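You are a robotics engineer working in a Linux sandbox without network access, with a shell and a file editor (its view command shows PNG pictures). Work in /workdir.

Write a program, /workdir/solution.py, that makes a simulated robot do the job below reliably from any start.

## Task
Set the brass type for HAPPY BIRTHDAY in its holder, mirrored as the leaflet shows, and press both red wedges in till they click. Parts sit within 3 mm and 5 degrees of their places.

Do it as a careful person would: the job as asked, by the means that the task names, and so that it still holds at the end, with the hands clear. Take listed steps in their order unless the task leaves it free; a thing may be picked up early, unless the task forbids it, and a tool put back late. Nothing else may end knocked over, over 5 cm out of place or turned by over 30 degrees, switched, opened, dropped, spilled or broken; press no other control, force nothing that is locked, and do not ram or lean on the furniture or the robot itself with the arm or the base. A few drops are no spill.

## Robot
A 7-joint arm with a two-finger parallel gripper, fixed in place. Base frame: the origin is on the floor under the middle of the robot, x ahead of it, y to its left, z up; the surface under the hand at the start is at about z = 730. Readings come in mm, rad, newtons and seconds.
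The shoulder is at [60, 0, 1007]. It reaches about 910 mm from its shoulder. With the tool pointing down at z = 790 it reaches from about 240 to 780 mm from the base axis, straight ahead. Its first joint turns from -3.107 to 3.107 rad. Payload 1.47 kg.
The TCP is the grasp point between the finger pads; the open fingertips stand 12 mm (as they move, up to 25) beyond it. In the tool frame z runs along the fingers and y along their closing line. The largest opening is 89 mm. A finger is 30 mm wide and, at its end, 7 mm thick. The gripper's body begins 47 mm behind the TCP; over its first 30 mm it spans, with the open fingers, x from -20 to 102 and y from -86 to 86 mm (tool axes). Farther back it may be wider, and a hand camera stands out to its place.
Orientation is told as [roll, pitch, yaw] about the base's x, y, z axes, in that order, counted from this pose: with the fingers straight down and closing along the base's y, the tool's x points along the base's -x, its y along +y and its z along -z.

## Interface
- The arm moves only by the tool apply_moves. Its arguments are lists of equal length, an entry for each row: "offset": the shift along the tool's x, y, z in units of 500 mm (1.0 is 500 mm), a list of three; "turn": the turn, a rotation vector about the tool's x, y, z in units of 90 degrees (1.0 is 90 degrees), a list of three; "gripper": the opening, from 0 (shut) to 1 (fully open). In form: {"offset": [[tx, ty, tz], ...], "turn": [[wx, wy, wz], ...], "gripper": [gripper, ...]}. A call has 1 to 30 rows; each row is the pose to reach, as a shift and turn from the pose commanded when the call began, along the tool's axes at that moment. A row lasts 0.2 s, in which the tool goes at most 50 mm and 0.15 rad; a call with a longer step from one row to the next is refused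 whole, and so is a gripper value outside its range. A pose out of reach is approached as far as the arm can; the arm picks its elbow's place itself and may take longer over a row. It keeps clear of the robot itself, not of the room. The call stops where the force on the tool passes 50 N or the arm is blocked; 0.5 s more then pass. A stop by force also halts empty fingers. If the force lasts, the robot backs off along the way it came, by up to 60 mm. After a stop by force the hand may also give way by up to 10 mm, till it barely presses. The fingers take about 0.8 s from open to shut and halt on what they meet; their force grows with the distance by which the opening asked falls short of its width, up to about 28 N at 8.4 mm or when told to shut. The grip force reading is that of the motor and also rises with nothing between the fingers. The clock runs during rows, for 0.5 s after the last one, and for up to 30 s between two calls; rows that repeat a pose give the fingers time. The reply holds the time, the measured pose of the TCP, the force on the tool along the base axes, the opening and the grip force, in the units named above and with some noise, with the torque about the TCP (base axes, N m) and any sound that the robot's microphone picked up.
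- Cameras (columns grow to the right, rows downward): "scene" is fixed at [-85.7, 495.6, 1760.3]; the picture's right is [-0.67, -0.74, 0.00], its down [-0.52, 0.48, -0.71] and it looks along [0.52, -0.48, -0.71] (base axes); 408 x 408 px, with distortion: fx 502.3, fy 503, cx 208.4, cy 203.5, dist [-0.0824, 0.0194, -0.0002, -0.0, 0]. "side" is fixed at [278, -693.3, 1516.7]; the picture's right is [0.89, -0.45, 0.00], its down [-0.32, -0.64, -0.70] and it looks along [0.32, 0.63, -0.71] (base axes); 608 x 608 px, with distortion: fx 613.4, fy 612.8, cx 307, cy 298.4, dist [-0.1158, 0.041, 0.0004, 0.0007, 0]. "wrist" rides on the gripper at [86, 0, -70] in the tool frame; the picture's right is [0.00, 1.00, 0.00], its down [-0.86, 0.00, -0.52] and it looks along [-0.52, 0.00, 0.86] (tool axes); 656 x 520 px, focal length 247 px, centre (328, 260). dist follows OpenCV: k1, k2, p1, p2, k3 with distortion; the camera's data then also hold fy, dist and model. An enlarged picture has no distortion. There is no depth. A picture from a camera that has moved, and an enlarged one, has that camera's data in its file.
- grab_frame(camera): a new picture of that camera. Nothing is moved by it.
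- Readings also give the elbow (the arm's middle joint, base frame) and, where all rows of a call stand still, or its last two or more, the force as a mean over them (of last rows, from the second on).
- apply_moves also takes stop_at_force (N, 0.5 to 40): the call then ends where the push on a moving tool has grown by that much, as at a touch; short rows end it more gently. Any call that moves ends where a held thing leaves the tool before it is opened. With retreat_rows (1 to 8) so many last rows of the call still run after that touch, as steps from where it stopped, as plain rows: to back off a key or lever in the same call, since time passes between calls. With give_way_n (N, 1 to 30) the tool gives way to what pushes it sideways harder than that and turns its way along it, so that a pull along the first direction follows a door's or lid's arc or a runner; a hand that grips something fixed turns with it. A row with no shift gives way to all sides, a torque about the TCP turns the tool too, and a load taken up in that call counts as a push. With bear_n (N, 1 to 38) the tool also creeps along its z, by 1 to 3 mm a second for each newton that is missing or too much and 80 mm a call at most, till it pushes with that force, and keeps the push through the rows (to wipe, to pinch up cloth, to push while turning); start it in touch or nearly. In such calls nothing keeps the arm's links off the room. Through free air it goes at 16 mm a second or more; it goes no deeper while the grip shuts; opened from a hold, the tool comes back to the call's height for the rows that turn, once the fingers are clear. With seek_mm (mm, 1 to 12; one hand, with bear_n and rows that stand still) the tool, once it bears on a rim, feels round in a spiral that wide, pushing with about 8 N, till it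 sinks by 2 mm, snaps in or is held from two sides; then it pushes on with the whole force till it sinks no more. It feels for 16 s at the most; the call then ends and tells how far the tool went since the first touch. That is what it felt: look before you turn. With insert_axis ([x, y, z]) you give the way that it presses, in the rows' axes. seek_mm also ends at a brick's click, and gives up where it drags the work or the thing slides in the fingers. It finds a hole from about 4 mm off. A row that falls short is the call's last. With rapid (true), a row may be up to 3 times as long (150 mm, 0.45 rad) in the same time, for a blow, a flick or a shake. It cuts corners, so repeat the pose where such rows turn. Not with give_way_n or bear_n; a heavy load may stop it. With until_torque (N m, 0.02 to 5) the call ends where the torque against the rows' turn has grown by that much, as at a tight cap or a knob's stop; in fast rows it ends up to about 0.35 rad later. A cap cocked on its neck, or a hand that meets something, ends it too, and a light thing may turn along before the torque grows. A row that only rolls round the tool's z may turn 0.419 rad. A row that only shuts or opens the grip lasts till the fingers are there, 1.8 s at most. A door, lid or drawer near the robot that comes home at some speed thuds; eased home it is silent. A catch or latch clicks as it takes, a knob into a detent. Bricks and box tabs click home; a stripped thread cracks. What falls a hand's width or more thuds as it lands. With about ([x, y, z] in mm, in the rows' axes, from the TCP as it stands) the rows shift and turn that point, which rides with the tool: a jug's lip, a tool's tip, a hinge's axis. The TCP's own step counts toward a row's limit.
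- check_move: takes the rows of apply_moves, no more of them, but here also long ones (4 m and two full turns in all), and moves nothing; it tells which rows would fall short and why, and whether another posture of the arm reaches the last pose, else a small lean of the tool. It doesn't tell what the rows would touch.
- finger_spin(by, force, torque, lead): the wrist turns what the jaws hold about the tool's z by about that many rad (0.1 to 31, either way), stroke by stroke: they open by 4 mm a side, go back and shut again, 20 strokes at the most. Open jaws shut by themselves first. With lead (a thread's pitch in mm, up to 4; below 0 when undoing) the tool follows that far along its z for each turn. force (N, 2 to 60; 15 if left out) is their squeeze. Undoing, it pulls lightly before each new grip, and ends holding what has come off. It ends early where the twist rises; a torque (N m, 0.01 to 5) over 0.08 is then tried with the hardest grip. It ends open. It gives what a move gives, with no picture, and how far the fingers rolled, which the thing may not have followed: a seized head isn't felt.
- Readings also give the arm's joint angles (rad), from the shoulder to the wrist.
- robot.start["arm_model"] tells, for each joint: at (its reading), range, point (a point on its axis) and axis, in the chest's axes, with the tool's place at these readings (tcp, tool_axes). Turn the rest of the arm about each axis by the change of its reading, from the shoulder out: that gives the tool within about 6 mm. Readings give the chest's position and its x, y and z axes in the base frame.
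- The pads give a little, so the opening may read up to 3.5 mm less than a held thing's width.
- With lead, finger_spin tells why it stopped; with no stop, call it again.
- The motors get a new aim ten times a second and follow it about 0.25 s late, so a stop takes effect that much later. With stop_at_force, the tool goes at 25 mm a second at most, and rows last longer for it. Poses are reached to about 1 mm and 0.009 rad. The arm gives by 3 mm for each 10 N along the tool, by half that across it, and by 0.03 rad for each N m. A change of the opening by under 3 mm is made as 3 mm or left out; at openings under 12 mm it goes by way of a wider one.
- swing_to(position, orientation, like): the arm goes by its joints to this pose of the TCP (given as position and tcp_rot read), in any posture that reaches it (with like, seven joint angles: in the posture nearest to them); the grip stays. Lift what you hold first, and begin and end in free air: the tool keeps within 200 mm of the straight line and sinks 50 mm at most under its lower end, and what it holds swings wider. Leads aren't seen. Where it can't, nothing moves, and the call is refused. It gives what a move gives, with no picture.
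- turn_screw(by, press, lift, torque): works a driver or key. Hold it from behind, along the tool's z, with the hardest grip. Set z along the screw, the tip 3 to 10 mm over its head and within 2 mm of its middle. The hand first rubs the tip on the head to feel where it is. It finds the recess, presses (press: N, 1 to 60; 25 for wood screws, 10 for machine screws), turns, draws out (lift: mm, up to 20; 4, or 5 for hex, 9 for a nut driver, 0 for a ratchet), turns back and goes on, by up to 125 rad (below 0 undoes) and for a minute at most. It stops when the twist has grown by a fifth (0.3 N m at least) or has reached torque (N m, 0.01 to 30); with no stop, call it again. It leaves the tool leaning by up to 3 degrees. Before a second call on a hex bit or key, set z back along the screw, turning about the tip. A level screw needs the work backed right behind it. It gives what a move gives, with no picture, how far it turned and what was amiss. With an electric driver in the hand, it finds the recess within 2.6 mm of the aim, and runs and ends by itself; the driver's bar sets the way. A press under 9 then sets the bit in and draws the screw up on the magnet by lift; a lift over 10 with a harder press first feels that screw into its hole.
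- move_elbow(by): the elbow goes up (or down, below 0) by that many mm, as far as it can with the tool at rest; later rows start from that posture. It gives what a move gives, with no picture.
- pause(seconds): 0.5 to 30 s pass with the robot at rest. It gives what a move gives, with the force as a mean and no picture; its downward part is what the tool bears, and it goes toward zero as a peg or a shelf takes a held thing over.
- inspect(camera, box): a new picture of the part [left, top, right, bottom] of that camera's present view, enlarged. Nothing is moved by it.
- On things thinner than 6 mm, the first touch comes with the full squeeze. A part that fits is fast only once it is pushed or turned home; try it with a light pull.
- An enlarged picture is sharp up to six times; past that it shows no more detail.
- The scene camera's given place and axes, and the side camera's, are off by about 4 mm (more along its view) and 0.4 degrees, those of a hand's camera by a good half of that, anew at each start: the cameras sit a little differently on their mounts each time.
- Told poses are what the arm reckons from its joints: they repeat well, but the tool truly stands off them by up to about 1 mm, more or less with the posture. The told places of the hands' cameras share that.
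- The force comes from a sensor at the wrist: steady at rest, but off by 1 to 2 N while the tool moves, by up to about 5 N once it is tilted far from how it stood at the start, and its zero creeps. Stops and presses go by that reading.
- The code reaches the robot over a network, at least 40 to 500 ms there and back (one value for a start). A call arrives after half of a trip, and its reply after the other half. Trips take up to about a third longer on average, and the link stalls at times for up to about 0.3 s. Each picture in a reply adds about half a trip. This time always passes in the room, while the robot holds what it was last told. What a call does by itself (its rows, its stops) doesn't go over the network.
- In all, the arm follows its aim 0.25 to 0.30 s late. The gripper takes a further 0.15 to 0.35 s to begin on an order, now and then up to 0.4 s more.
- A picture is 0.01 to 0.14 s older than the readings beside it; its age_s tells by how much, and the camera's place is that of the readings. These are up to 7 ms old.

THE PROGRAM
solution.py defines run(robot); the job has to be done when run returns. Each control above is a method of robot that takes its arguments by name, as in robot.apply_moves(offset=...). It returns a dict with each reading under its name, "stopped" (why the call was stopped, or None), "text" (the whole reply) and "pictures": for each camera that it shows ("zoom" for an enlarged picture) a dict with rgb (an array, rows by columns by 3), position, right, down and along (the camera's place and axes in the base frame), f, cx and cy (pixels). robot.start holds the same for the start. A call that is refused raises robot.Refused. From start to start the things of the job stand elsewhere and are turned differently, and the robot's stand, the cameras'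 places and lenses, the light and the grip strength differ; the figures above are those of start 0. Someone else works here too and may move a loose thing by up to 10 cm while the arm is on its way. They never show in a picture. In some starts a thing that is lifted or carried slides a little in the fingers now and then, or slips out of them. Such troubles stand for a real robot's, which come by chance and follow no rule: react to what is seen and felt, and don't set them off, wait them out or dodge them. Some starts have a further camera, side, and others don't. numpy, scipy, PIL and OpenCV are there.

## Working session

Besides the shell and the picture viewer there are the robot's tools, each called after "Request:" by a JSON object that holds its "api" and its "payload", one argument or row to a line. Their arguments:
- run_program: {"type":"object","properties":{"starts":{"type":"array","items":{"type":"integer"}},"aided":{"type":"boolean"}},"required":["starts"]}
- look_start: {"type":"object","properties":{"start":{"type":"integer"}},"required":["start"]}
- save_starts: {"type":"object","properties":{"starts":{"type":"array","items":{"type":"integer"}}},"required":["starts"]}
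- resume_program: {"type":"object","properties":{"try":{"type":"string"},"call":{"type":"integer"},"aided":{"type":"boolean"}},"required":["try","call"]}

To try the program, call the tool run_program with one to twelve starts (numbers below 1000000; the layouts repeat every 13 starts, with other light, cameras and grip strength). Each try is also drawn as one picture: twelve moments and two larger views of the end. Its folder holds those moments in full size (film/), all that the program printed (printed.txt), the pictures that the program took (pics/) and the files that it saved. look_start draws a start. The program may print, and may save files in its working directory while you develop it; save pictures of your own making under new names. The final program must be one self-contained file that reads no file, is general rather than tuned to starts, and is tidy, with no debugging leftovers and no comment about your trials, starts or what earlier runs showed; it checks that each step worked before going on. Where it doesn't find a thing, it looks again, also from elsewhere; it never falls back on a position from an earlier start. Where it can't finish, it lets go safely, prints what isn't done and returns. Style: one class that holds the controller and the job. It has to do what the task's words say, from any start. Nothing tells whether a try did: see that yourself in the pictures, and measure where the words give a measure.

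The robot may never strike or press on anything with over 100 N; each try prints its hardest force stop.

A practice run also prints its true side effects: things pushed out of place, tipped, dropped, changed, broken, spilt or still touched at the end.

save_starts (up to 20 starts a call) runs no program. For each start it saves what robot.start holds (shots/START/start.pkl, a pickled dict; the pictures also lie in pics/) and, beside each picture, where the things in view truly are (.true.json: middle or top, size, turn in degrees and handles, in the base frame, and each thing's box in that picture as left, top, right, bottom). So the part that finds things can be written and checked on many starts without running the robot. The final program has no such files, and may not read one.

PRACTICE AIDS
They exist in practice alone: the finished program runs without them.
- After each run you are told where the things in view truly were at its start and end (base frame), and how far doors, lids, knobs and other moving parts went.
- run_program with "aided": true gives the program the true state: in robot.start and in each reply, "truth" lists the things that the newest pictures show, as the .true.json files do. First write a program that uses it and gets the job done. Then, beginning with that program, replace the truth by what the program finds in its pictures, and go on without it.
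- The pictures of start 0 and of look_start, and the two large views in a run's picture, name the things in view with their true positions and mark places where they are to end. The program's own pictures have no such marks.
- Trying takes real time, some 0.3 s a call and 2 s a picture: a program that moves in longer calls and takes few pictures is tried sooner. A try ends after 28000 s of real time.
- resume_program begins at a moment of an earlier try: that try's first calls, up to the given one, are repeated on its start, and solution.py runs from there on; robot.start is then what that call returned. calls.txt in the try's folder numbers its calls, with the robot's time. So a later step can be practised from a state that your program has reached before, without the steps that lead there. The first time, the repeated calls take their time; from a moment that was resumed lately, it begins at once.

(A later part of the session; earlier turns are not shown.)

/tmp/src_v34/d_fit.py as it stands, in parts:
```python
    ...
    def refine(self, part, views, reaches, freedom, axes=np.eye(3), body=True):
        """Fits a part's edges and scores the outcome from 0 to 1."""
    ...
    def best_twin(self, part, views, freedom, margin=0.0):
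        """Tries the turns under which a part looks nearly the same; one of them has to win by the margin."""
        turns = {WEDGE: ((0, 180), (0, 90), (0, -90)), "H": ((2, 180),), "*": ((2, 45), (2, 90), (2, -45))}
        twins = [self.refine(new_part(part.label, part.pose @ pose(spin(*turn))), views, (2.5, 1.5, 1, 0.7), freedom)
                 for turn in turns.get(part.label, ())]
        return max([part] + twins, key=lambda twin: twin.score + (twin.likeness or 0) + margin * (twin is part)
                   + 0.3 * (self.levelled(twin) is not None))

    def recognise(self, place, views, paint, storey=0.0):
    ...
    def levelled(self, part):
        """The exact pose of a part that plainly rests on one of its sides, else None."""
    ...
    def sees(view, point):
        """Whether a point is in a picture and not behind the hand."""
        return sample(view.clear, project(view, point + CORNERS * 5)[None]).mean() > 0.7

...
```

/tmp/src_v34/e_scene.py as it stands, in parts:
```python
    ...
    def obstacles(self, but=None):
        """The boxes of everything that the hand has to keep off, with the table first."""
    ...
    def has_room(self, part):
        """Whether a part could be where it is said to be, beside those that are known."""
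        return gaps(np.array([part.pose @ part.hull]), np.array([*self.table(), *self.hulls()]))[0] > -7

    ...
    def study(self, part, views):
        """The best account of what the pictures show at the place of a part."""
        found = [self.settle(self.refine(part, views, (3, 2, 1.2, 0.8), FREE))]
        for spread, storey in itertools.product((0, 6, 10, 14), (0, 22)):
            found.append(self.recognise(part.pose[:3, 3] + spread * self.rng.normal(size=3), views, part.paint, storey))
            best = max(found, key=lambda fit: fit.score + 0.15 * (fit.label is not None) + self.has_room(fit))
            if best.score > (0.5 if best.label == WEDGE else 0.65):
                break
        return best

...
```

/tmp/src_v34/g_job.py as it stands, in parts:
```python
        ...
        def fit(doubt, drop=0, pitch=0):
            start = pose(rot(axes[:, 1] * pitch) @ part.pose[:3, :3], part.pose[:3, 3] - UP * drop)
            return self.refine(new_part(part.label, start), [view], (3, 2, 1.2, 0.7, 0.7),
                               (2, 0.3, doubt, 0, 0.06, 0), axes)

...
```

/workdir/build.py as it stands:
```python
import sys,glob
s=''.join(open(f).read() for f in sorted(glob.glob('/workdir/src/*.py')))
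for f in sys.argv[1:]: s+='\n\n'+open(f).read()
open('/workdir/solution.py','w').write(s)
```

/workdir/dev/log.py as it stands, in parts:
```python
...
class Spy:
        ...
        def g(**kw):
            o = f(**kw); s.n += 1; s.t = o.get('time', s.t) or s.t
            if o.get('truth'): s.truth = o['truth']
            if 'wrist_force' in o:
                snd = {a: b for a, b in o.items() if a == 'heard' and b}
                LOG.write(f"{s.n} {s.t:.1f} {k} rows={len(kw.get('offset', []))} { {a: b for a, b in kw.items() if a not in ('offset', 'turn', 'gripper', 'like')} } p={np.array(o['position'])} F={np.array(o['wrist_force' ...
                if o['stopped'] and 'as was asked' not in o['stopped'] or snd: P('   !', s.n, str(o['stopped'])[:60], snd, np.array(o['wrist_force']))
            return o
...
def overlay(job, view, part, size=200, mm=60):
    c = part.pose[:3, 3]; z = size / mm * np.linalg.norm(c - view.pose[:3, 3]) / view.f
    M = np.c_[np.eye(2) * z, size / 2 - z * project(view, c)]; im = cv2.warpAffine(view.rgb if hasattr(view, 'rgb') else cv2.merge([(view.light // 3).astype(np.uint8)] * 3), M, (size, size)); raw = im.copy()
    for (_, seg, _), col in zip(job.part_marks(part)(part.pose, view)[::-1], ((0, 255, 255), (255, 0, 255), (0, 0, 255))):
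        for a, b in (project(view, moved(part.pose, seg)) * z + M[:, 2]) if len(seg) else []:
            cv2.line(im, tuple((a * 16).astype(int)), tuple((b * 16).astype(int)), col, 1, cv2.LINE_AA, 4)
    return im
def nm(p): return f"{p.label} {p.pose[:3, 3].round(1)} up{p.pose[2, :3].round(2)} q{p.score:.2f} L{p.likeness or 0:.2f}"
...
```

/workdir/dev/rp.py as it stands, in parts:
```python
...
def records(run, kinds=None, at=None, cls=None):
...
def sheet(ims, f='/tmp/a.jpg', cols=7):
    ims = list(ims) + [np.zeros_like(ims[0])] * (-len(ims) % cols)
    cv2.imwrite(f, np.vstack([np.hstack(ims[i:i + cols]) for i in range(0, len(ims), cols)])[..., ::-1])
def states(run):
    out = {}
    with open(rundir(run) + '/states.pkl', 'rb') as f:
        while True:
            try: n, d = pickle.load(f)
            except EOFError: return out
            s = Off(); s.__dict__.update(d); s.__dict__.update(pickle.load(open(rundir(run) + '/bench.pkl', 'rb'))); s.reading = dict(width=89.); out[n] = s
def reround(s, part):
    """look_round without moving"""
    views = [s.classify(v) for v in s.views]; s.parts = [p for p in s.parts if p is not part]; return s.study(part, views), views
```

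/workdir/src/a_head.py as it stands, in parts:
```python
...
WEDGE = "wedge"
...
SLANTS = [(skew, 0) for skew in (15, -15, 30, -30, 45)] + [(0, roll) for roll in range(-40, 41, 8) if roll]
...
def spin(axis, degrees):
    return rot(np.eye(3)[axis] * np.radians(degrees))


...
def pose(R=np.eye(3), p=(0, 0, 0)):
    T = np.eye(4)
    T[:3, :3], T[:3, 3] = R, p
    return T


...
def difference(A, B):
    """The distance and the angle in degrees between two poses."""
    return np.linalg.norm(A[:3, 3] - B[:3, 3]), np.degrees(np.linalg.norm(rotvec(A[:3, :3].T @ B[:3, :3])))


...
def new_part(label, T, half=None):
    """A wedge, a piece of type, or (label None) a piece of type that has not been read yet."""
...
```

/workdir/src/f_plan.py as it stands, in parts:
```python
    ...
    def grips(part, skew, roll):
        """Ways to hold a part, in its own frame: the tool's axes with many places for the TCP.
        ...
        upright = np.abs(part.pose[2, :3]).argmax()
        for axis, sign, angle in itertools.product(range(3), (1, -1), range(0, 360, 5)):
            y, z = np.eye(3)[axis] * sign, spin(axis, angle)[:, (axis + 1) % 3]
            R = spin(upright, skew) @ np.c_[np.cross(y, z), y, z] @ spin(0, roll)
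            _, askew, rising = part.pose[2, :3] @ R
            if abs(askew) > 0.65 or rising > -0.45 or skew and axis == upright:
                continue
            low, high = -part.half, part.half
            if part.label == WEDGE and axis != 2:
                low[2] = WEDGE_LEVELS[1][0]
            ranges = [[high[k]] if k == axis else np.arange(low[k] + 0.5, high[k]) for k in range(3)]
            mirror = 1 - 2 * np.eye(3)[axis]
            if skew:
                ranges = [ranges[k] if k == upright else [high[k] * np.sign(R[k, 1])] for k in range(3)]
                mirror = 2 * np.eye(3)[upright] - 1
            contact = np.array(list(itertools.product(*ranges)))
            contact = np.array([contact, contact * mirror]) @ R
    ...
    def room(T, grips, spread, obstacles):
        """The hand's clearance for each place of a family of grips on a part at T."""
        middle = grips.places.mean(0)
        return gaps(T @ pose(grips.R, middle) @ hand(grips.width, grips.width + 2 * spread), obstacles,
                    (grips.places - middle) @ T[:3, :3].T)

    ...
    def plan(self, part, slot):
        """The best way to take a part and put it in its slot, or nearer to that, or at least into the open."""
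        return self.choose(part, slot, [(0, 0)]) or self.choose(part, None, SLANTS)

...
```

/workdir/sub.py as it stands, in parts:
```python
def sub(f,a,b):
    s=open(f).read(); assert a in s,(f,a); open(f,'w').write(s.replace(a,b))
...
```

```bash
cd /workdir && cat > /tmp/t1.py <<'E'
exec(open('dev/rp.py').read())
for run in ('039_start5','039_start8'):
    for n, kind, s, args in records(run):
        if n > 1150 and kind in ('look_round','round'): print(run, n, kind, len(s.views), nm(args[0]) if args else '')
E
python /tmp/t1.py; sed -n 1,200p dev/log.py | head -120; cat dev/toyplan.py
```

```text
039_start5 1201 look_round 4 wedge [559.8 174.2 757.3] up[ 0. -0.  1.] q0.29 L0.00
039_start5 1252 look_round 4 wedge [561.7 174.3 756.7] up[-0. -0.  1.] q0.28 L0.00
039_start5 1296 look_round 4 wedge [559.7 172.8 764.8] up[-0.06  0.43 -0.9 ] q0.33 L0.00
039_start5 1340 look_round 4 wedge [559.8 172.5 765.1] up[-0.12  0.24 -0.96] q0.35 L0.00
039_start5 1387 look_round 4 wedge [561.7 173.2 757.1] up[-0. -0.  1.] q0.28 L0.00
039_start5 1429 look_round 4 wedge [559.9 173.4 757.1] up[0. 0. 1.] q0.29 L0.00
039_start5 1473 look_round 4 wedge [559.8 174.7 756.3] up[-0.  0.  1.] q0.26 L0.00
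039_start8 1226 look_round 4 wedge [656.4 221.4 762.8] up[ 0.05 -0.54 -0.84] q0.48 L0.00
039_start8 1265 look_round 4 wedge [459.9 240.4 740.3] up[ 0. -0.  1.] q0.67 L0.00
039_start8 1313 look_round 4 wedge [655.9 221.7 757.5] up[-0.  0.  1.] q0.34 L0.00
039_start8 1336 look_round 4 wedge [460.1 160.3 740.1] up[-0. -0.  1.] q0.59 L0.00
039_start8 1383 look_round 4 wedge [656.5 221.2 762.5] up[ 0.05 -0.55 -0.84] q0.48 L0.00
039_start8 1406 look_round 4 wedge [460.1 240.1 740.1] up[ 0. -0.  1.] q0.62 L0.00
039_start8 1456 look_round 4 wedge [656.3 221.6 762.5] up[ 0.05 -0.55 -0.83] q0.47 L0.00
039_start8 1479 look_round 4 wedge [460.7 240.3 740.1] up[0. 0. 1.] q0.67 L0.00
039_start8 1528 look_round 4 wedge [656.4 221.7 757.3] up[-0.  0.  1.] q0.30 L0.00
039_start8 1580 look_round 4 wedge [656.4 221.5 763.7] up[ 0.07 -0.51 -0.85] q0.47 L0.00
039_start8 1601 look_round 4 wedge [460.1 240.5 740.2] up[ 0. -0.  1.] q0.65 L0.00
import zlib, pickle, time, traceback, os
np.set_printoptions(precision=2, suppress=True, linewidth=200)
OUT = open('out.txt', 'w')
def P(*a): print(*a, flush=True, file=OUT)
class Spy:
    def __init__(s, r): s.r = r; s.start = r.start; s.Refused = r.Refused; s.n = 0; s.t = 0; s.fmax = 0; s.truth = None
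    def __getattr__(s, k):
        f = getattr(s.r, k)
        def g(**kw):
            o = f(**kw); s.n += 1; s.t = o.get('time', s.t) or s.t
            if o.get('truth'): s.truth = o['truth']
            if 'wrist_force' in o:
                snd = {a: b for a, b in o.items() if a == 'heard' and b}
                LOG.write(f"{s.n} {s.t:.1f} {k} rows={len(kw.get('offset', []))} { {a: b for a, b in kw.items() if a not in ('offset', 'turn', 'gripper', 'like')} } p={np.array(o['position'])} F={np.array(o['wrist_force'])} w={o['width']} q={np.array(o['joint angles'])} {(o['stopped'] or '')[:90]} {snd or ''}\n"); LOG.flush()
                if o['stopped'] and 'as was asked' not in o['stopped'] or snd: P('   !', s.n, str(o['stopped'])[:60], snd, np.array(o['wrist_force']))
            return o
        return g
def overlay(job, view, part, size=200, mm=60):
    c = part.pose[:3, 3]; z = size / mm * np.linalg.norm(c - view.pose[:3, 3]) / view.f
    M = np.c_[np.eye(2) * z, size / 2 - z * project(view, c)]; im = cv2.warpAffine(view.rgb if hasattr(view, 'rgb') else cv2.merge([(view.light // 3).astype(np.uint8)] * 3), M, (size, size)); raw = im.copy()
    for (_, seg, _), col in zip(job.part_marks(part)(part.pose, view)[::-1], ((0, 255, 255), (255, 0, 255), (0, 0, 255))):
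        for a, b in (project(view, moved(part.pose, seg)) * z + M[:, 2]) if len(seg) else []:
            cv2.line(im, tuple((a * 16).astype(int)), tuple((b * 16).astype(int)), col, 1, cv2.LINE_AA, 4)
    return im
def nm(p): return f"{p.label} {p.pose[:3, 3].round(1)} up{p.pose[2, :3].round(2)} q{p.score:.2f} L{p.likeness or 0:.2f}"
class Dev(Typesetter):
    def __init__(s, r):
        global LOG
        LOG = open('moves.txt', 'w'); s.fits = []; s.sheet = []; s.k = 0; s.seen = []
        super().__init__(Spy(r))
    def say(s, *a): P(f'[{s.robot.n} {s.robot.t:.0f}s]', *a); LOG.write('# ' + ' '.join(map(str, a)) + '\n')
    def state(s):
        d = {k: v for k, v in s.__dict__.items() if k not in ('robot', 'fits', 'sheet', 'reading', 'stencils', 'seen', 'bench', 'spots')}
        pickle.dump({k: v for k, v in s.__dict__.items() if k in ('bench', 'spots')}, open('bench.pkl', 'wb'))
        with open('states.pkl', 'ab') as f: pickle.dump((s.robot.n, d), f)
    def keep(s, v):
        s.seen.append(dict(jpg=cv2.imencode('.jpg', v.rgb, [1, 97, cv2.IMWRITE_JPEG_SAMPLING_FACTOR, cv2.IMWRITE_JPEG_SAMPLING_FACTOR_444])[1], clear=cv2.imencode('.png', v.clear)[1], pose=v.pose, f=v.f, centre=v.centre)); return v
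    def classify(s, v):
        r = super().classify(v)
        if v.rgb.shape[1] < 1500: r.rgb = v.rgb
        return r
    def close_up(s, p): return s.keep(super().close_up(p))
    def mosaic(s): return s.keep(super().mosaic())
    def record(s, kind, fn, *args):
        d = {k: v for k, v in s.__dict__.items() if k not in ('robot', 'fits', 'sheet', 'reading', 'stencils', 'seen')}
        d['reading'] = {k: v for k, v in s.reading.items() if k != 'pictures'}
        n, blob, s.seen = s.robot.n, zlib.compress(pickle.dumps((d, args)), 1), []
        try: return fn(*args)
        finally:
            with open('rec.pkl', 'ab') as f: pickle.dump((n, kind, blob, s.seen), f)
    def refine(s, part, views, *a, **k):
        r = super().refine(part, views, *a, **k); s.fits = s.fits[-30:] + [(r, views)]; return r
    def snap(s, tag, best=None):
        if not s.fits: return
        r, views = max(s.fits, key=lambda f: f[0].score + (f[0].likeness or 0)) if best is None else (best, s.fits[-1][1])
        for v in views[:4]:
            im = overlay(s, v, r); cv2.putText(im, f'{s.robot.n} {tag} {r.label} {r.score:.2f} {r.likeness or 0:.2f}', (2, 12), 0, .4, (255, 255, 255)); s.sheet.append(im)
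        s.fits = []
        return r
    def flush(s):
        for k in range(0, len(s.sheet), 35):
            ims = s.sheet[k:k + 35]; ims = ims + [np.zeros_like(ims[0])] * (-len(ims) % 7)
            cv2.imwrite(f'sheet{k // 35}.jpg', np.vstack([np.hstack(ims[i:i + 7]) for i in range(0, len(ims), 7)])[..., ::-1])
    def unwind(s): s.say('  unwind', np.array(s.reading['joint angles'])); super().unwind()
    def check_place(s, plan): return s.record('check_place', super().check_place, plan)
    def check_rows(s): s.record('check_rows', super().check_rows); s.say('rows ok')
    def calibrate(s):
        super().calibrate(); s.say('cal', s.mount[:3, 3], rotvec(s.mount[:3, :3] @ spin(2, -90) @ spin(1, 31.1)) * 100)
    def survey(s):
        t = time.time(); s.record('survey', super().survey); s.fits = []
        s.say('survey', len(s.parts), 'holder', s.holder[:3, 3], rotvec(s.holder[:3, :3])[2].round(4), 'board', s.board[:3, 3], 'leaf', None if s.leaflet is None else (s.leaflet[:3, 3], s.leaflet[:3, 1]), f'{time.time() - t:.0f}s', ''.join('#' if x.filled else '.' for x in s.slots))
        P('    ' + ' '.join(f'{str(p.label)[0]}{p.score:.2f}' for p in s.parts))
        for p in s.parts:
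            if s.is_stray(p): P('    stray', nm(p), p.half.round(1))
        for p in s.parts: LOG.write('#   ' + nm(p) + '\n')
    def look_round(s, part):
        s.fits = []
        try: s.record('look_round', super().look_round, part)
        finally:
            r = s.snap('round'); s.say('round', nm(part), '->', r and nm(r))
    def plan(s, part, slot):
        t = time.time(); o = super().plan(part, slot)
        if o is None: s.say('NO PLAN', nm(part)); return o
        T = part.pose @ o.grip; U = o.goal @ o.grip
        s.say('plan', nm(part), '->', 'SLOT' if o.rest.slot else f'mat{o.goal[:3, 3].round()} up{o.goal[2, :3].round()}', f'{"" if o.square else "SLANT "}merit {o.merit:.0f} w{o.width:.0f}/{o.opening:.0f} tilt {np.degrees(np.arccos(min(1, -T[2, 2]))):.0f}/{np.degrees(np.arccos(min(1, -U[2, 2]))):.0f} tw {s.twist(T):.1f}/{s.twist(U):.1f} g{o.grip[:3, 3].round(1)} {time.time() - t:.1f}s')
        return o
    def relocate(s, part):
        s.fits = []; a = part.pose
        try: return s.record('relocate', super().relocate, part)
        finally:
            r = s.snap('hover'); s.say('  hover d', (r.pose - a)[:3, 3], f'{difference(a, r.pose)[1]:.1f}deg q{r.score:.2f} L{r.likeness or 0:.2f}')
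    def has_slid(s):
        s.fits = []; g = s.grip; tool = s.measured(); res = None
        try: res = s.record('has_slid', super().has_slid); return res
        finally:
            f0 = s.fits and s.fits[0][0]; r = s.snap('hold', next((f[0] for f in s.fits if f[0].pose is s.held.pose), f0) if f0 else None)
            for r in ([f0, r] if res else [f0]) if r else []:
                G = inv(tool) @ r.pose; s.say('  hold', 'SLID' if res else '', G[:3, 3] - inv(g)[:3, 3], np.degrees(rotvec(G[:3, :3] @ g[:3, :3]))[1].round(1), f'q{r.score:.2f} L{r.likeness or 0:.2f} w{s.reading["width"]}')
    def follow(s, *a, **k):
        ok = super().follow(*a, **k); LOG.write(f'      err {(s.measured() - s.aim)[:3, 3]} {rotvec(s.measured()[:3, :3] @ s.aim[:3, :3].T) * 100}\n'); return ok
    def fit_holder(s, views, *a):
        f = super().fit_holder(views, *a)
        if len(views) == 1: s.say('  holder', f.pose[:3, 3], (rotvec(f.pose[:3, :3] @ spin(2, 90)) * 100), f'm{f.match:.2f}')
        return f
    def feel(s, goal, *a):
        r = super().feel(goal, *a); s.say('  feel', (s.measured() - goal)[:3, 3], 'F', np.array(s.reading['wrist_force'])); return r
    def seated(s, slot, views):
        s.fits = []; ok = super().seated(slot, views); r = s.snap('set') if len(views) == 1 or not ok else None
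        if r: D = inv(s.holder @ slot.place) @ r.pose; s.say('  seated', slot.part.label, ok, D[:3, 3], np.degrees(rotvec(D[:3, :3])), f'q{r.score:.2f} L{r.likeness or 0:.2f}')
        return ok
    def press(s, slot):
        s.state()
        try: super().press(slot)
        finally: s.say('press', slot.locked)
    def attempt(s):
        try: return super().attempt()
        except Exception as e: s.say('TROUBLE', repr(e)[:120], [x.name for x in traceback.extract_tb(e.__traceback__) if x.name not in ('attempt', 'record', 'advance')][-4:]); raise
    def advance(s, slot):
        s.state()
        return super().advance(slot)
src = open('/workdir/dev/toy.py').read(); exec(src[:src.index('if __name__')])
BASE = [next(iter(states(r).values())) for r in ('035_start2601', '035_start39002', '035_start65004', '035_start143009')]
def scene(i, k, P):
    s = copy.deepcopy(BASE[i % 4]); s.parts = [p for p in s.parts if p.label in ('K', 'E')]
    for j, x in enumerate(s.slots): x.filled = j < k
    part = s.settle(new_part(s.slots[k].part.label, s.holder @ P)); part.studied = True; s.parts.append(part)
    return s, part
def desc(k, P): return f'k{k} {SL[k].part.label:5} d{(P[:3, 3] - SL[k].place[:3, 3]).round()} up{P[2, :3].round(2)} x{P[:3, 0].round(2)}'
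if __name__ == '__main__':
    cnt = {}; none = []
    for i, (k, P, others) in enumerate(pickle.load(open(f'/tmp/rest{sys.argv[1]}.pkl', 'rb'))):
        s, part = scene(i, k, P); knocked = any(np.divide(difference(A, x.place), (3, 5)).max() > 1 for A, x in zip(others, SL))
        if np.divide(difference(P, SL[k].place), (3, 5)).max() < 1: r = 'seated'
        else:
            o = s.plan(part, s.slots[k]); r = 'none' if o is None else 'skew' if not o.square else 'slot' if o.rest.slot else 'mat'
        cnt[r] = cnt.get(r, 0) + 1; cnt['knocked'] = cnt.get('knocked', 0) + knocked
        if r == 'none': print(i, desc(k, P), 'KNOCKED' * knocked, flush=True); none.append(i)
    print(cnt); pickle.dump(none, open(f'/tmp/none{sys.argv[1]}.pkl', 'wb'))
```

```bash
cd /workdir && cat > /tmp/t1.py <<'E'
exec(open('dev/rp.py').read())
ims=[]
for run,at in (('039_start5',(1201,1252,1340)),('039_start8',(1528,))):
    for n, kind, s, args in records(run, ('look_round',), at):
        part=args[0]
        found, views = reround(s, part)
        print(n, nm(found), [s.sees(v, found.pose[:3,3]) for v in views])
        for v in views: ims.append(overlay(s, v, part, 300, 70))
sheet(ims, '/tmp/a.jpg', 4)
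E
python /tmp/t1.py
```

```text
1201 wedge [560.2 173.4 760.9] up[ 0.05 -0.86 -0.5 ] q0.34 L0.00 [np.True_, np.True_, np.True_, np.True_]
1252 wedge [562.4 173.2 762.3] up[ 0.31 -0.21  0.93] q0.33 L0.00 [np.True_, np.True_, np.True_, np.True_]
1340 wedge [560.  172.  764.6] up[-0.02  0.42 -0.91] q0.42 L0.00 [np.True_, np.True_, np.True_, np.True_]
1528 wedge [656.9 221.1 763.1] up[ 0.24 -0.33 -0.91] q0.38 L0.00 [np.True_, np.True_, np.True_, np.True_]
```

View /tmp/a.jpg

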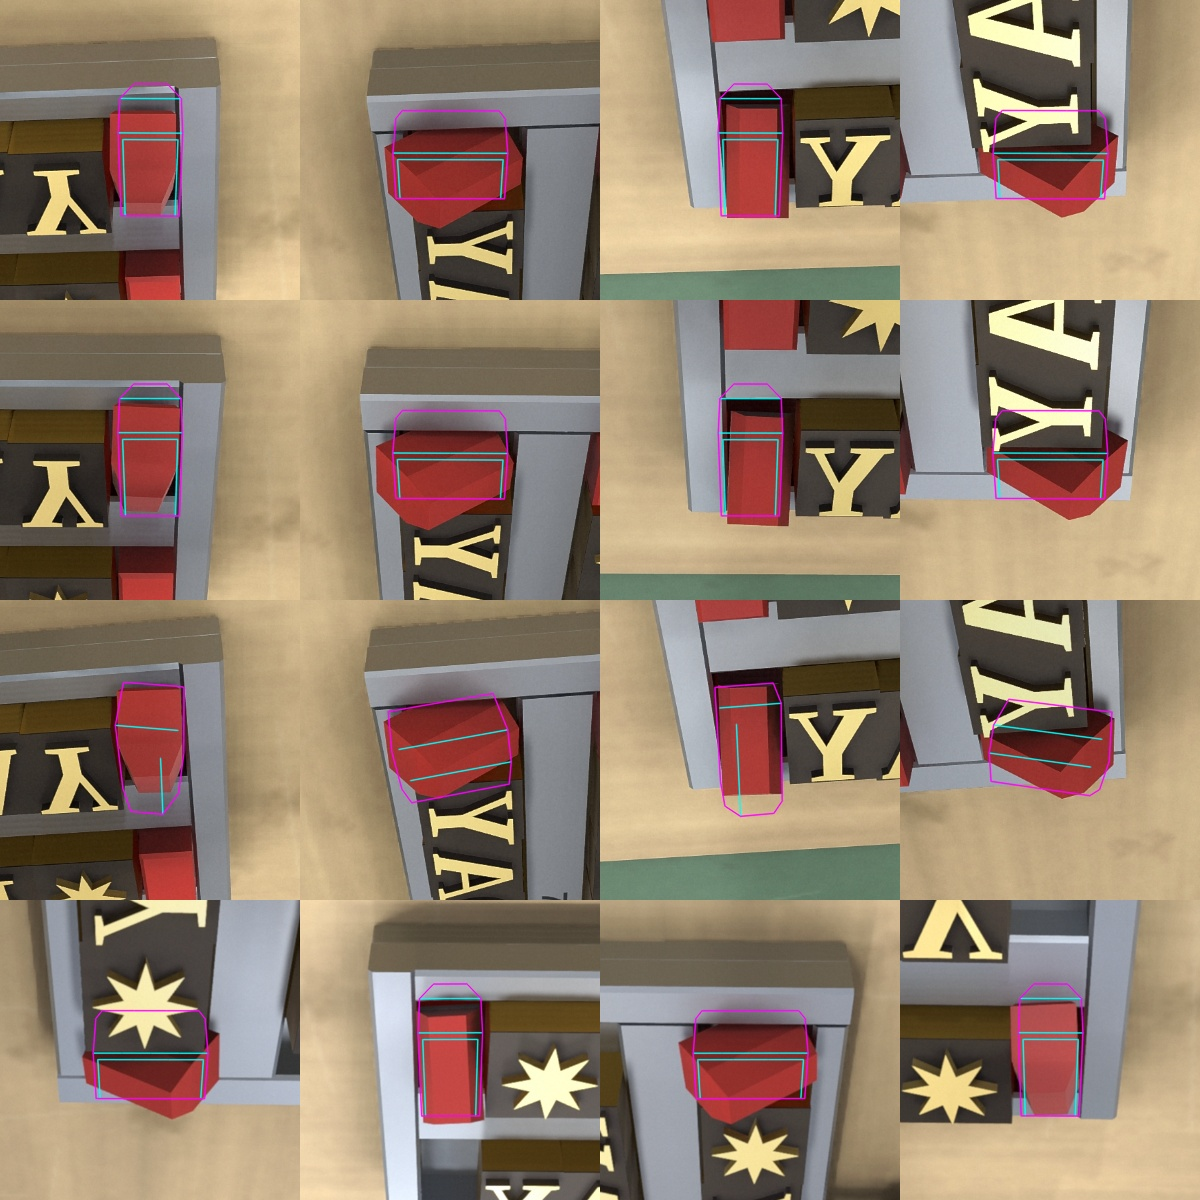

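```bash
cd /workdir && rm -rf /tmp/src_v35 && cp -r src /tmp/src_v35 && cat > /tmp/e.py <<'E'
from sub import *
sub('src/d_fit.py', '''        turns = {WEDGE: ((0, 180), (0, 90), (0, -90)), "H": ((2, 180),), "*": ((2, 45), (2, 90), (2, -45))}
        twins = [self.refine(new_part(part.label, part.pose @ pose(spin(*turn))), views, (2.5, 1.5, 1, 0.7), freedom)
                 for turn in turns.get(part.label, ())]
        return max([part] + twins, key=lambda twin: twin.score + (twin.likeness or 0) + margin * (twin is part)
                   + 0.3 * (self.levelled(twin) is not None))
''', '''        rolls = range(90, 360, 90) if part.flat else range(30, 360, 30)
        axis, angles = {WEDGE: (0, rolls), "H": (2, [180]), "*": (2, [45, 90, -45])}.get(part.label, (2, []))
        twins = [self.refine(new_part(part.label, part.pose @ pose(spin(axis, angle))), views, (2.5, 1.5, 1, 0.7),
                             freedom) for angle in angles]
        return max([part] + twins, key=lambda twin: twin.score + (twin.likeness or 0) + margin * (twin is part)
                   + min(0.5 * twin.score, 0.3) * (self.levelled(twin) is not None))
''')
sub('src/e_scene.py', '''            best = max(found, key=lambda fit: fit.score + 0.15 * (fit.label is not None) + self.has_room(fit))
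''', '''            best = max(found, key=lambda fit: fit.score + 0.15 * (fit.label is not None) + self.has_room(fit)
                       + (difference(fit.pose, part.pose)[0] < 40))
''')
E
cat sub.py; PYTHONPATH=. python /tmp/e.py; cat > /tmp/t1.py <<'E'
exec(open('dev/rp.py').read())
ims=[]
for run,at in (('039_start5',range(1200,1500)),('039_start8',range(1200,1700))):
    for n, kind, s, args in records(run, ('look_round',), at):
        part=args[0]; t=time.time()
        found, views = reround(s, part)
        print(n, nm(part), '->', nm(found), f'{time.time()-t:.1f}s')
        if part.pose[2,3]>750:
            for v in views[1:3]: ims.append(overlay(s, v, found, 240, 70))
sheet(ims, '/tmp/a.jpg', 6)
E
python /tmp/t1.py
```

```text
def sub(f,a,b):
    s=open(f).read(); assert a in s,(f,a); open(f,'w').write(s.replace(a,b))
def between(f,a,b,new):
    s=open(f).read(); i=s.index(a); j=s.index(b,i+1) if b else len(s); open(f,'w').write(s[:i]+new+s[j:])
1201 wedge [559.8 174.2 757.3] up[ 0. -0.  1.] q0.29 L0.00 -> wedge [560.3 172.6 762. ] up[ 0.01 -0.6  -0.8 ] q0.54 L0.00 2.4s
1252 wedge [561.7 174.3 756.7] up[-0. -0.  1.] q0.28 L0.00 -> wedge [560.7 172.6 762.6] up[ 0.09 -0.67 -0.74] q0.42 L0.00 4.3s
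1296 wedge [559.7 172.8 764.8] up[-0.06  0.43 -0.9 ] q0.33 L0.00 -> wedge [560.3 172.4 762.1] up[ 0.   0.6 -0.8] q0.54 L0.00 0.6s
1340 wedge [559.8 172.5 765.1] up[-0.12  0.24 -0.96] q0.35 L0.00 -> wedge [560.3 172.5 762.2] up[ 0.  -0.6 -0.8] q0.55 L0.00 0.6s
1387 wedge [561.7 173.2 757.1] up[-0. -0.  1.] q0.28 L0.00 -> wedge [560.7 172.6 758.7] up[ 0.04 -0.32  0.95] q0.32 L0.00 4.6s
1429 wedge [559.9 173.4 757.1] up[0. 0. 1.] q0.29 L0.00 -> wedge [560.3 172.7 762.2] up[-0.02  0.6  -0.8 ] q0.55 L0.00 0.7s
1473 wedge [559.8 174.7 756.3] up[-0.  0.  1.] q0.26 L0.00 -> wedge [558.2 171.4 756.3] up[ 0. -0.  1.] q0.30 L0.00 4.4s
1226 wedge [656.4 221.4 762.8] up[ 0.05 -0.54 -0.84] q0.48 L0.00 -> wedge [656.  221.2 762.1] up[ 0.03 -0.55 -0.84] q0.56 L0.00 0.7s
1265 wedge [459.9 240.4 740.3] up[ 0. -0.  1.] q0.67 L0.00 -> wedge [459.8 239.8 740.3] up[0. 0. 1.] q0.69 L0.00 0.7s
1313 wedge [655.9 221.7 757.5] up[-0.  0.  1.] q0.34 L0.00 -> wedge [655.9 221.4 762. ] up[ 0.03 -0.55 -0.84] q0.54 L0.00 1.8s
1336 wedge [460.1 160.3 740.1] up[-0. -0.  1.] q0.59 L0.00 -> wedge [459.6 159.6 740.1] up[0. 0. 1.] q0.70 L0.00 0.7s
1383 wedge [656.5 221.2 762.5] up[ 0.05 -0.55 -0.84] q0.48 L0.00 -> wedge [655.8 221.4 761.9] up[-0.02  0.55 -0.83] q0.52 L0.00 0.6s
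1406 wedge [460.1 240.1 740.1] up[ 0. -0.  1.] q0.62 L0.00 -> wedge [461.2 240.8 740.1] up[ 0. -0.  1.] q0.68 L0.00 0.6s
1456 wedge [656.3 221.6 762.5] up[ 0.05 -0.55 -0.83] q0.47 L0.00 -> wedge [656.  221.2 762.1] up[-0.03  0.54 -0.84] q0.59 L0.00 0.6s
1479 wedge [460.7 240.3 740.1] up[0. 0. 1.] q0.67 L0.00 -> wedge [460.4 240.1 740.1] up[-0.  0.  1.] q0.69 L0.00 0.6s
1528 wedge [656.4 221.7 757.3] up[-0.  0.  1.] q0.30 L0.00 -> wedge [655.8 221.3 761.9] up[ 0.02 -0.55 -0.84] q0.53 L0.00 1.8s
1580 wedge [656.4 221.5 763.7] up[ 0.07 -0.51 -0.85] q0.47 L0.00 -> wedge [655.9 221.3 762.1] up[ 0.01 -0.55 -0.84] q0.54 L0.00 0.6s
1601 wedge [460.1 240.5 740.2] up[ 0. -0.  1.] q0.65 L0.00 -> wedge [459.4 240.2 740.2] up[-0. -0.  1.] q0.70 L0.00 0.6s
```

View /tmp/a.jpg

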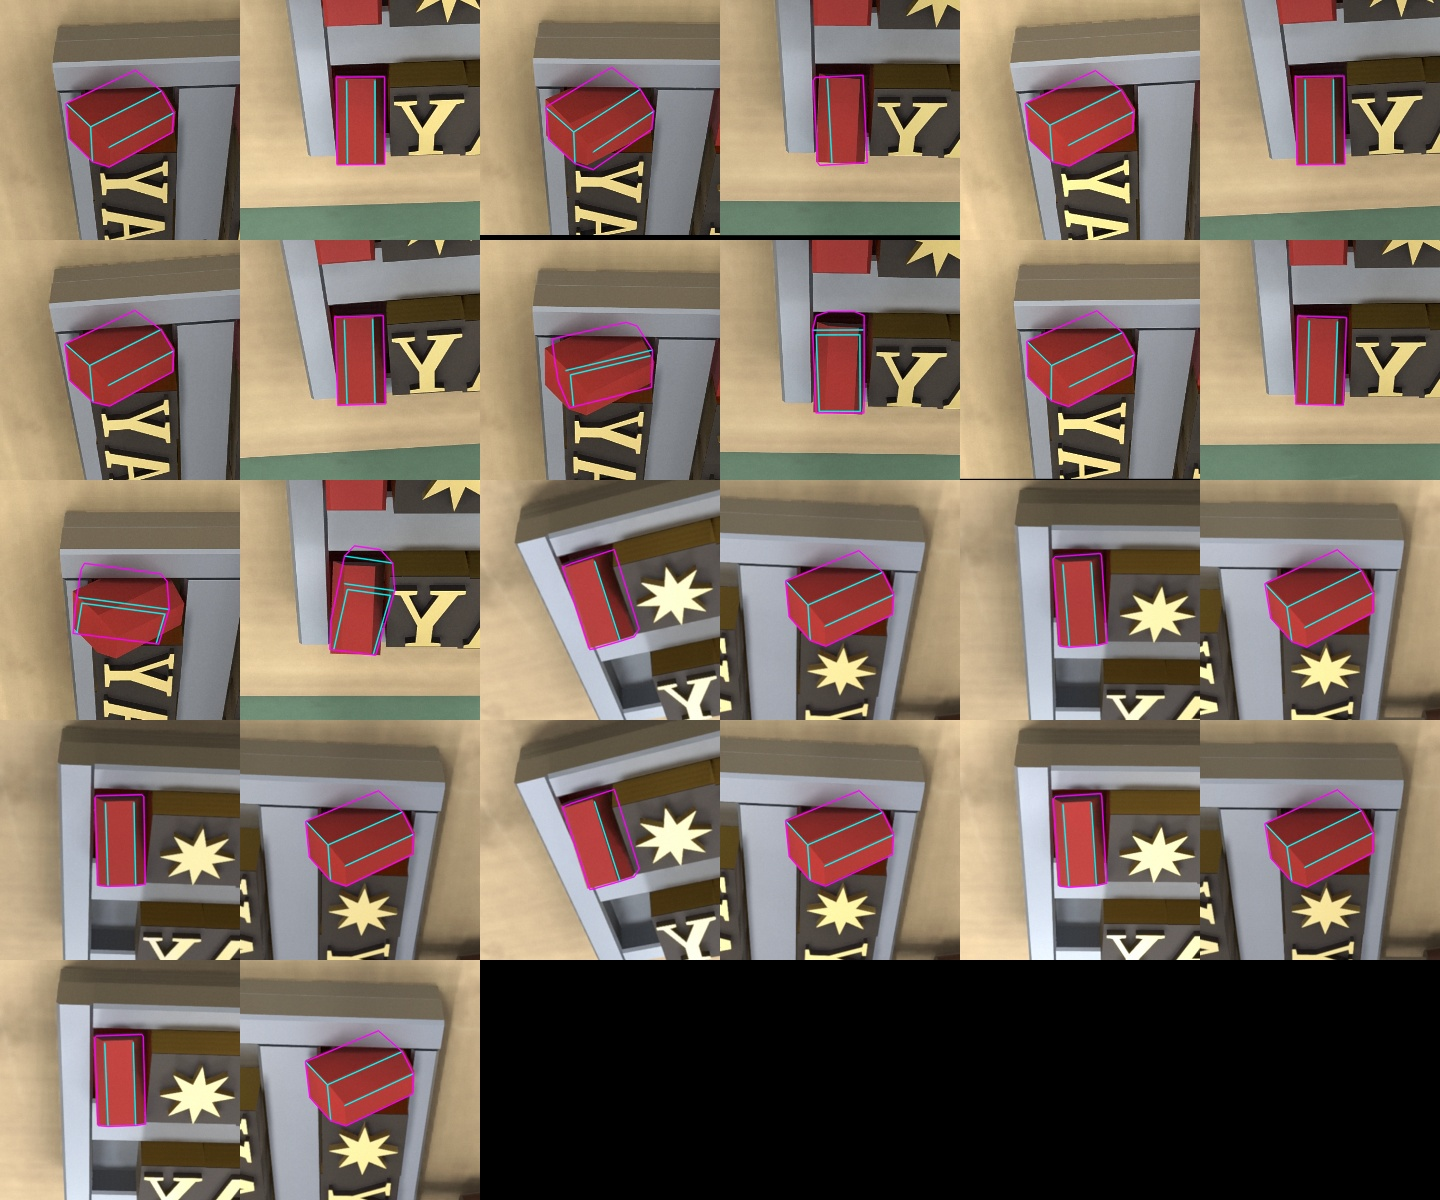

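```bash
cd /workdir && cat > /tmp/e.py <<'E'
from sub import *
sub('src/d_fit.py', '''        rolls = range(90, 360, 90) if part.flat else range(30, 360, 30)
        axis, angles = {WEDGE: (0, rolls), "H": (2, [180]), "*": (2, [45, 90, -45])}.get(part.label, (2, []))
        twins = [self.refine(new_part(part.label, part.pose @ pose(spin(axis, angle))), views, (2.5, 1.5, 1, 0.7),
                             freedom) for angle in angles]
''', '''        turns = {WEDGE: [spin(0, angle) for angle in range(30, 360, 30)], "H": [spin(2, 180)],
                 "*": [spin(2, angle) for angle in (45, 90, -45)]}
        twins = [self.refine(new_part(part.label, part.pose @ pose(turn)), views, (2.5, 1.5, 1, 0.7), freedom)
                 for turn in turns.get(part.label, ())]
''')
sub('src/f_plan.py', "if part.label == WEDGE and axis != 2:", "if part.label == WEDGE and axis != 2 and not (axis == 1 and roll):")
E
PYTHONPATH=. python /tmp/e.py; cat > /tmp/t2.py <<'E'
exec(open('dev/rp.py').read())
for run,at in (('039_start5',(1296,1340)),('039_start8',(1226,1383))):
    for n, kind, s, args in records(run, ('look_round',), at):
        part=args[0]
        found, views = reround(s, part); s.parts.append(found); found.studied=True
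        slot=[x for x in s.slots if not x.filled][0]
        t=time.time(); o=s.plan(found, slot)
        print(n, nm(found), o and (o.merit, o.width, o.opening, (found.pose@o.grip).round(2), o.goal[2].round(2)), time.time()-t)
        if o is None:
            for sl in [(0,0)]+SLANTS:
                fam=[g for g in s.grips(found,*sl) if len(g.places)]
                best=max([(s.room(found.pose,g,2,s.obstacles(found)).max(),) for g in fam] or [(None,)])
                print('   ',sl,len(fam),best)
E
python /tmp/t2.py
```

```text
1296 wedge [560.3 172.4 762.1] up[ 0.   0.6 -0.8] q0.54 L0.00 (np.float64(-13.863112310732625), np.float64(31.79958768857475), np.float64(35.799587688574746), array([[  0.06,   0.99,  -0.08, 562.77],
       [  1.  ,  -0.06,   0.  , 182.15],
       [ -0.  ,  -0.08,  -1.  , 784.45],
       [  0.  ,   0.  ,   0.  ,   1.  ]]), array([  0.  ,   0.6 ,  -0.8 , 745.45])) 5.95557427406311
1340 wedge [560.3 172.5 762.2] up[ 0.  -0.6 -0.8] q0.55 L0.00 (np.float64(-12.712763497145335), np.float64(31.79958768857475), np.float64(35.799587688574746), array([[  0.06,   0.99,  -0.09, 562.75],
       [  1.  ,  -0.05,   0.01, 182.4 ],
       [  0.  ,  -0.09,  -1.  , 784.62],
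       [  0.  ,   0.  ,   0.  ,   1.  ]]), array([  0.  ,  -0.6 ,  -0.8 , 745.27])) 5.467991590499878
1226 wedge [656.  221.2 762.1] up[ 0.03 -0.55 -0.84] q0.56 L0.00 (np.float64(-2.139444707412814), np.float64(30.973369302581034), np.float64(38.973369302581034), array([[ -0.07,   0.99,  -0.16, 660.11],
       [  1.  ,   0.07,   0.01, 220.97],
       [  0.03,  -0.16,  -0.99, 787.48],
       [  0.  ,   0.  ,   0.  ,   1.  ]]), array([  0.03,  -0.55,  -0.84, 745.95])) 5.940316915512085
1383 wedge [655.8 221.4 761.9] up[-0.02  0.55 -0.83] q0.52 L0.00 (np.float64(-2.808854219250835), np.float64(30.973369302581034), np.float64(38.973369302581034), array([[ -0.06,   0.98,  -0.16, 660.02],
       [  1.  ,   0.07,   0.01, 221.02],
       [  0.02,  -0.16,  -0.99, 787.27],
       [  0.  ,   0.  ,   0.  ,   1.  ]]), array([ -0.02,   0.55,  -0.83, 745.75])) 5.595258951187134
```

```bash
cd /workdir && cat dev/resume.py; ls /tmp/rest*.pkl; python - <<'E'
exec(open('dev/rp.py').read())
for r in ('039_start5','039_start8'):
    print(r, [k for k in states(r) if k>1140][:6])
E
grep -n "" runs/039_start5/calls.txt | sed -n 1198,1208p | cut -c1-120;  grep -n "" runs/039_start8/calls.txt | sed -n 1222,1232p | cut -c1-120; head -5 runs/039_start8/calls.txt | cut -c1-200; ls runs | tail -12
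```

```text
class Resumed(Dev):
    def __init__(s, r):
        global LOG
        LOG = open('moves.txt', 'w'); s.fits = []; s.sheet = []; s.k = 0; s.seen = []
        d = '/workdir/runs/035_start2601/'
        with open(d + 'states.pkl', 'rb') as f:
            while True:
                n, st = pickle.load(f)
                if n >= 118: break
        s.__dict__.update(st); s.__dict__.update(pickle.load(open(d + 'bench.pkl', 'rb')))
        s.robot, s.reading = Spy(r), r.start; s.aim = s.measured(); s.stencils = {l: s.stencil(l) for l in GLYPHS}
        s.robot.start = dict(r.start, pictures=r.grab_frame(camera='wrist')['pictures'])
Dev0, Dev = Dev, Resumed
/tmp/rest1.pkl
/tmp/rest2.pkl
039_start5 [1143, 1156, 1201, 1209, 1252, 1296]
039_start8 [1177, 1226, 1235, 1251, 1265, 1273]
1198:1198 2034.8 s apply_moves
1199:1199 2035.1 s grab_frame
1200:1200 2035.7 s inspect
1201:1201 2036.3 s inspect
1202:1202 2045.9 s apply_moves
1203:1203 2046.2 s inspect
1204:1204 2050.5 s apply_moves
1205:1205 2050.8 s inspect
1206:1206 2055.1 s apply_moves
1207:1207 2055.5 s inspect
1208:1208 2059.8 s apply_moves
1222:1222 1717.9 s inspect
1223:1223 1723.8 s apply_moves
1224:1224 1723.8 s inspect
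1225:1225 1725.3 s apply_moves
1226:1226 1725.4 s inspect
1227:1227 1730.4 s apply_moves
1228:1228 1730.5 s inspect
1229:1229 1733.8 s apply_moves
1230:1230 1733.9 s inspect
1231:1231 1738.4 s apply_moves
1232:1232 1738.5 s inspect
1 3.6 s swing_to
2 4.6 s apply_moves
3 4.7 s grab_frame
4 7.3 s apply_moves
5 7.3 s inspect
035_start52003
035_start65004
035_start78005
035_start91006
037_start2601
038_start2601
039_start0
039_start1
039_start4
039_start5
039_start8
039_start9
```

```bash
cd /workdir && sed -i "s#d = '/workdir/runs/035_start2601/'#d, at = ('/workdir/runs/039_start8/', 1226) if r.start['time'] < 1900 else ('/workdir/runs/039_start5/', 1201)#; s#if n >= 118: break#if n >= at: break#" dev/resume.py && python build.py dev/log.py dev/resume.py && tail -8 solution.py
```

```text
        with open(d + 'states.pkl', 'rb') as f:
            while True:
                n, st = pickle.load(f)
                if n >= at: break
        s.__dict__.update(st); s.__dict__.update(pickle.load(open(d + 'bench.pkl', 'rb')))
        s.robot, s.reading = Spy(r), r.start; s.aim = s.measured(); s.stencils = {l: s.stencil(l) for l in GLYPHS}
        s.robot.start = dict(r.start, pictures=r.grab_frame(camera='wrist')['pictures'])
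Dev0, Dev = Dev, Resumed
```

Request:
{"api": "resume_program", "payload": {
  "try": "039_start8",
  "call": 1227
}}

```text
start 8: the program ran to its end; ended at 2111 s after 295 calls; force stops 0; side effects: none; picture: runs/040_start8/film.png
truly, at the start (base frame, mm): star type middle [532.0, 148.0, 746.0], turned -86.0 degrees; letter h type middle [560.0, 285.0, 751.0], turned -20.0 degrees; letter a type middle [670.0, -166.0, 751.0], turned -67.0 degrees; letter p type middle [665.0, -36.0, 751.0], turned 79.0 degrees; letter p type middle [556.0, 194.0, 751.0], turned 144.0 degrees; letter y type middle [582.0, 392.0, 751.0], turned -19.0 degrees; star type middle [530.0, 85.0, 746.0], turned -59.0 degrees; letter b type middle [746.0, 326.0, 751.0], turned 3.0 degrees; letter i type middle [783.0, -60.0, 751.0], turned 119.0 degrees; letter r type middle [532.0, -144.0, 746.0], turned -135.0 degrees; letter t type middle [638.0, 306.0, 751.0], turned 13.0 degrees; letter h type middle [592.0, 474.0, 751.0], turned 35.0 degrees; letter d type middle [677.0, 482.0, 748.0], turned 147.0 degrees; letter a type middle [702.0, 22.0, 751.0], turned 9.0 degrees; letter y type middle [617.0, -23.0, 751.0], turned 178.0 degrees; locking wedge middle [652.0, 7.0, 746.0], turned 16.0 degrees
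truly, at the end (base frame, mm): star type middle [657.0, 73.0, 759.0], turned -90.0 degrees; letter h type middle [658.0, 97.0, 759.0], turned -90.0 degrees; letter a type middle [658.0, 119.0, 759.0], turned -90.0 degrees; letter p type middle [658.0, 139.0, 759.0], turned -90.0 degrees; letter p type middle [658.0, 157.0, 759.0], turned -90.0 degrees; letter y type middle [613.0, 204.0, 759.0], turned -90.0 degrees; star type middle [657.0, 200.0, 759.0], turned -90.0 degrees; letter b type middle [613.0, 69.0, 759.0], turned -90.0 degrees; letter i type middle [613.0, 85.0, 759.0], turned 90.0 degrees; letter r type middle [613.0, 101.0, 759.0], turned -90.0 degrees; letter t type middle [614.0, 121.0, 759.0], turned -90.0 degrees; letter h type middle [613.0, 141.0, 759.0], turned -90.0 degrees; letter d type middle [613.0, 162.0, 759.0], turned -90.0 degrees; letter a type middle [613.0, 183.0, 759.0], turned -90.0 degrees; letter y type middle [657.0, 177.0, 759.0], turned -90.0 degrees; locking wedge middle [614.0, 223.0, 757.0], turned 90.0 degrees
Starting afresh: the arm stopped on its way (stopped in row 11: the held thing left the tool; the commanded pose is now the measured one).
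Starting afresh: the arm stopped on its way (stopped in row 6: the held thing left the tool; the commanded pose is now the measured one).
Starting afresh: the arm stopped on its way (stopped in row 19: the held thing left the tool; the commanded pose is now the measured one).
Both rows are set and locked.
#################
```

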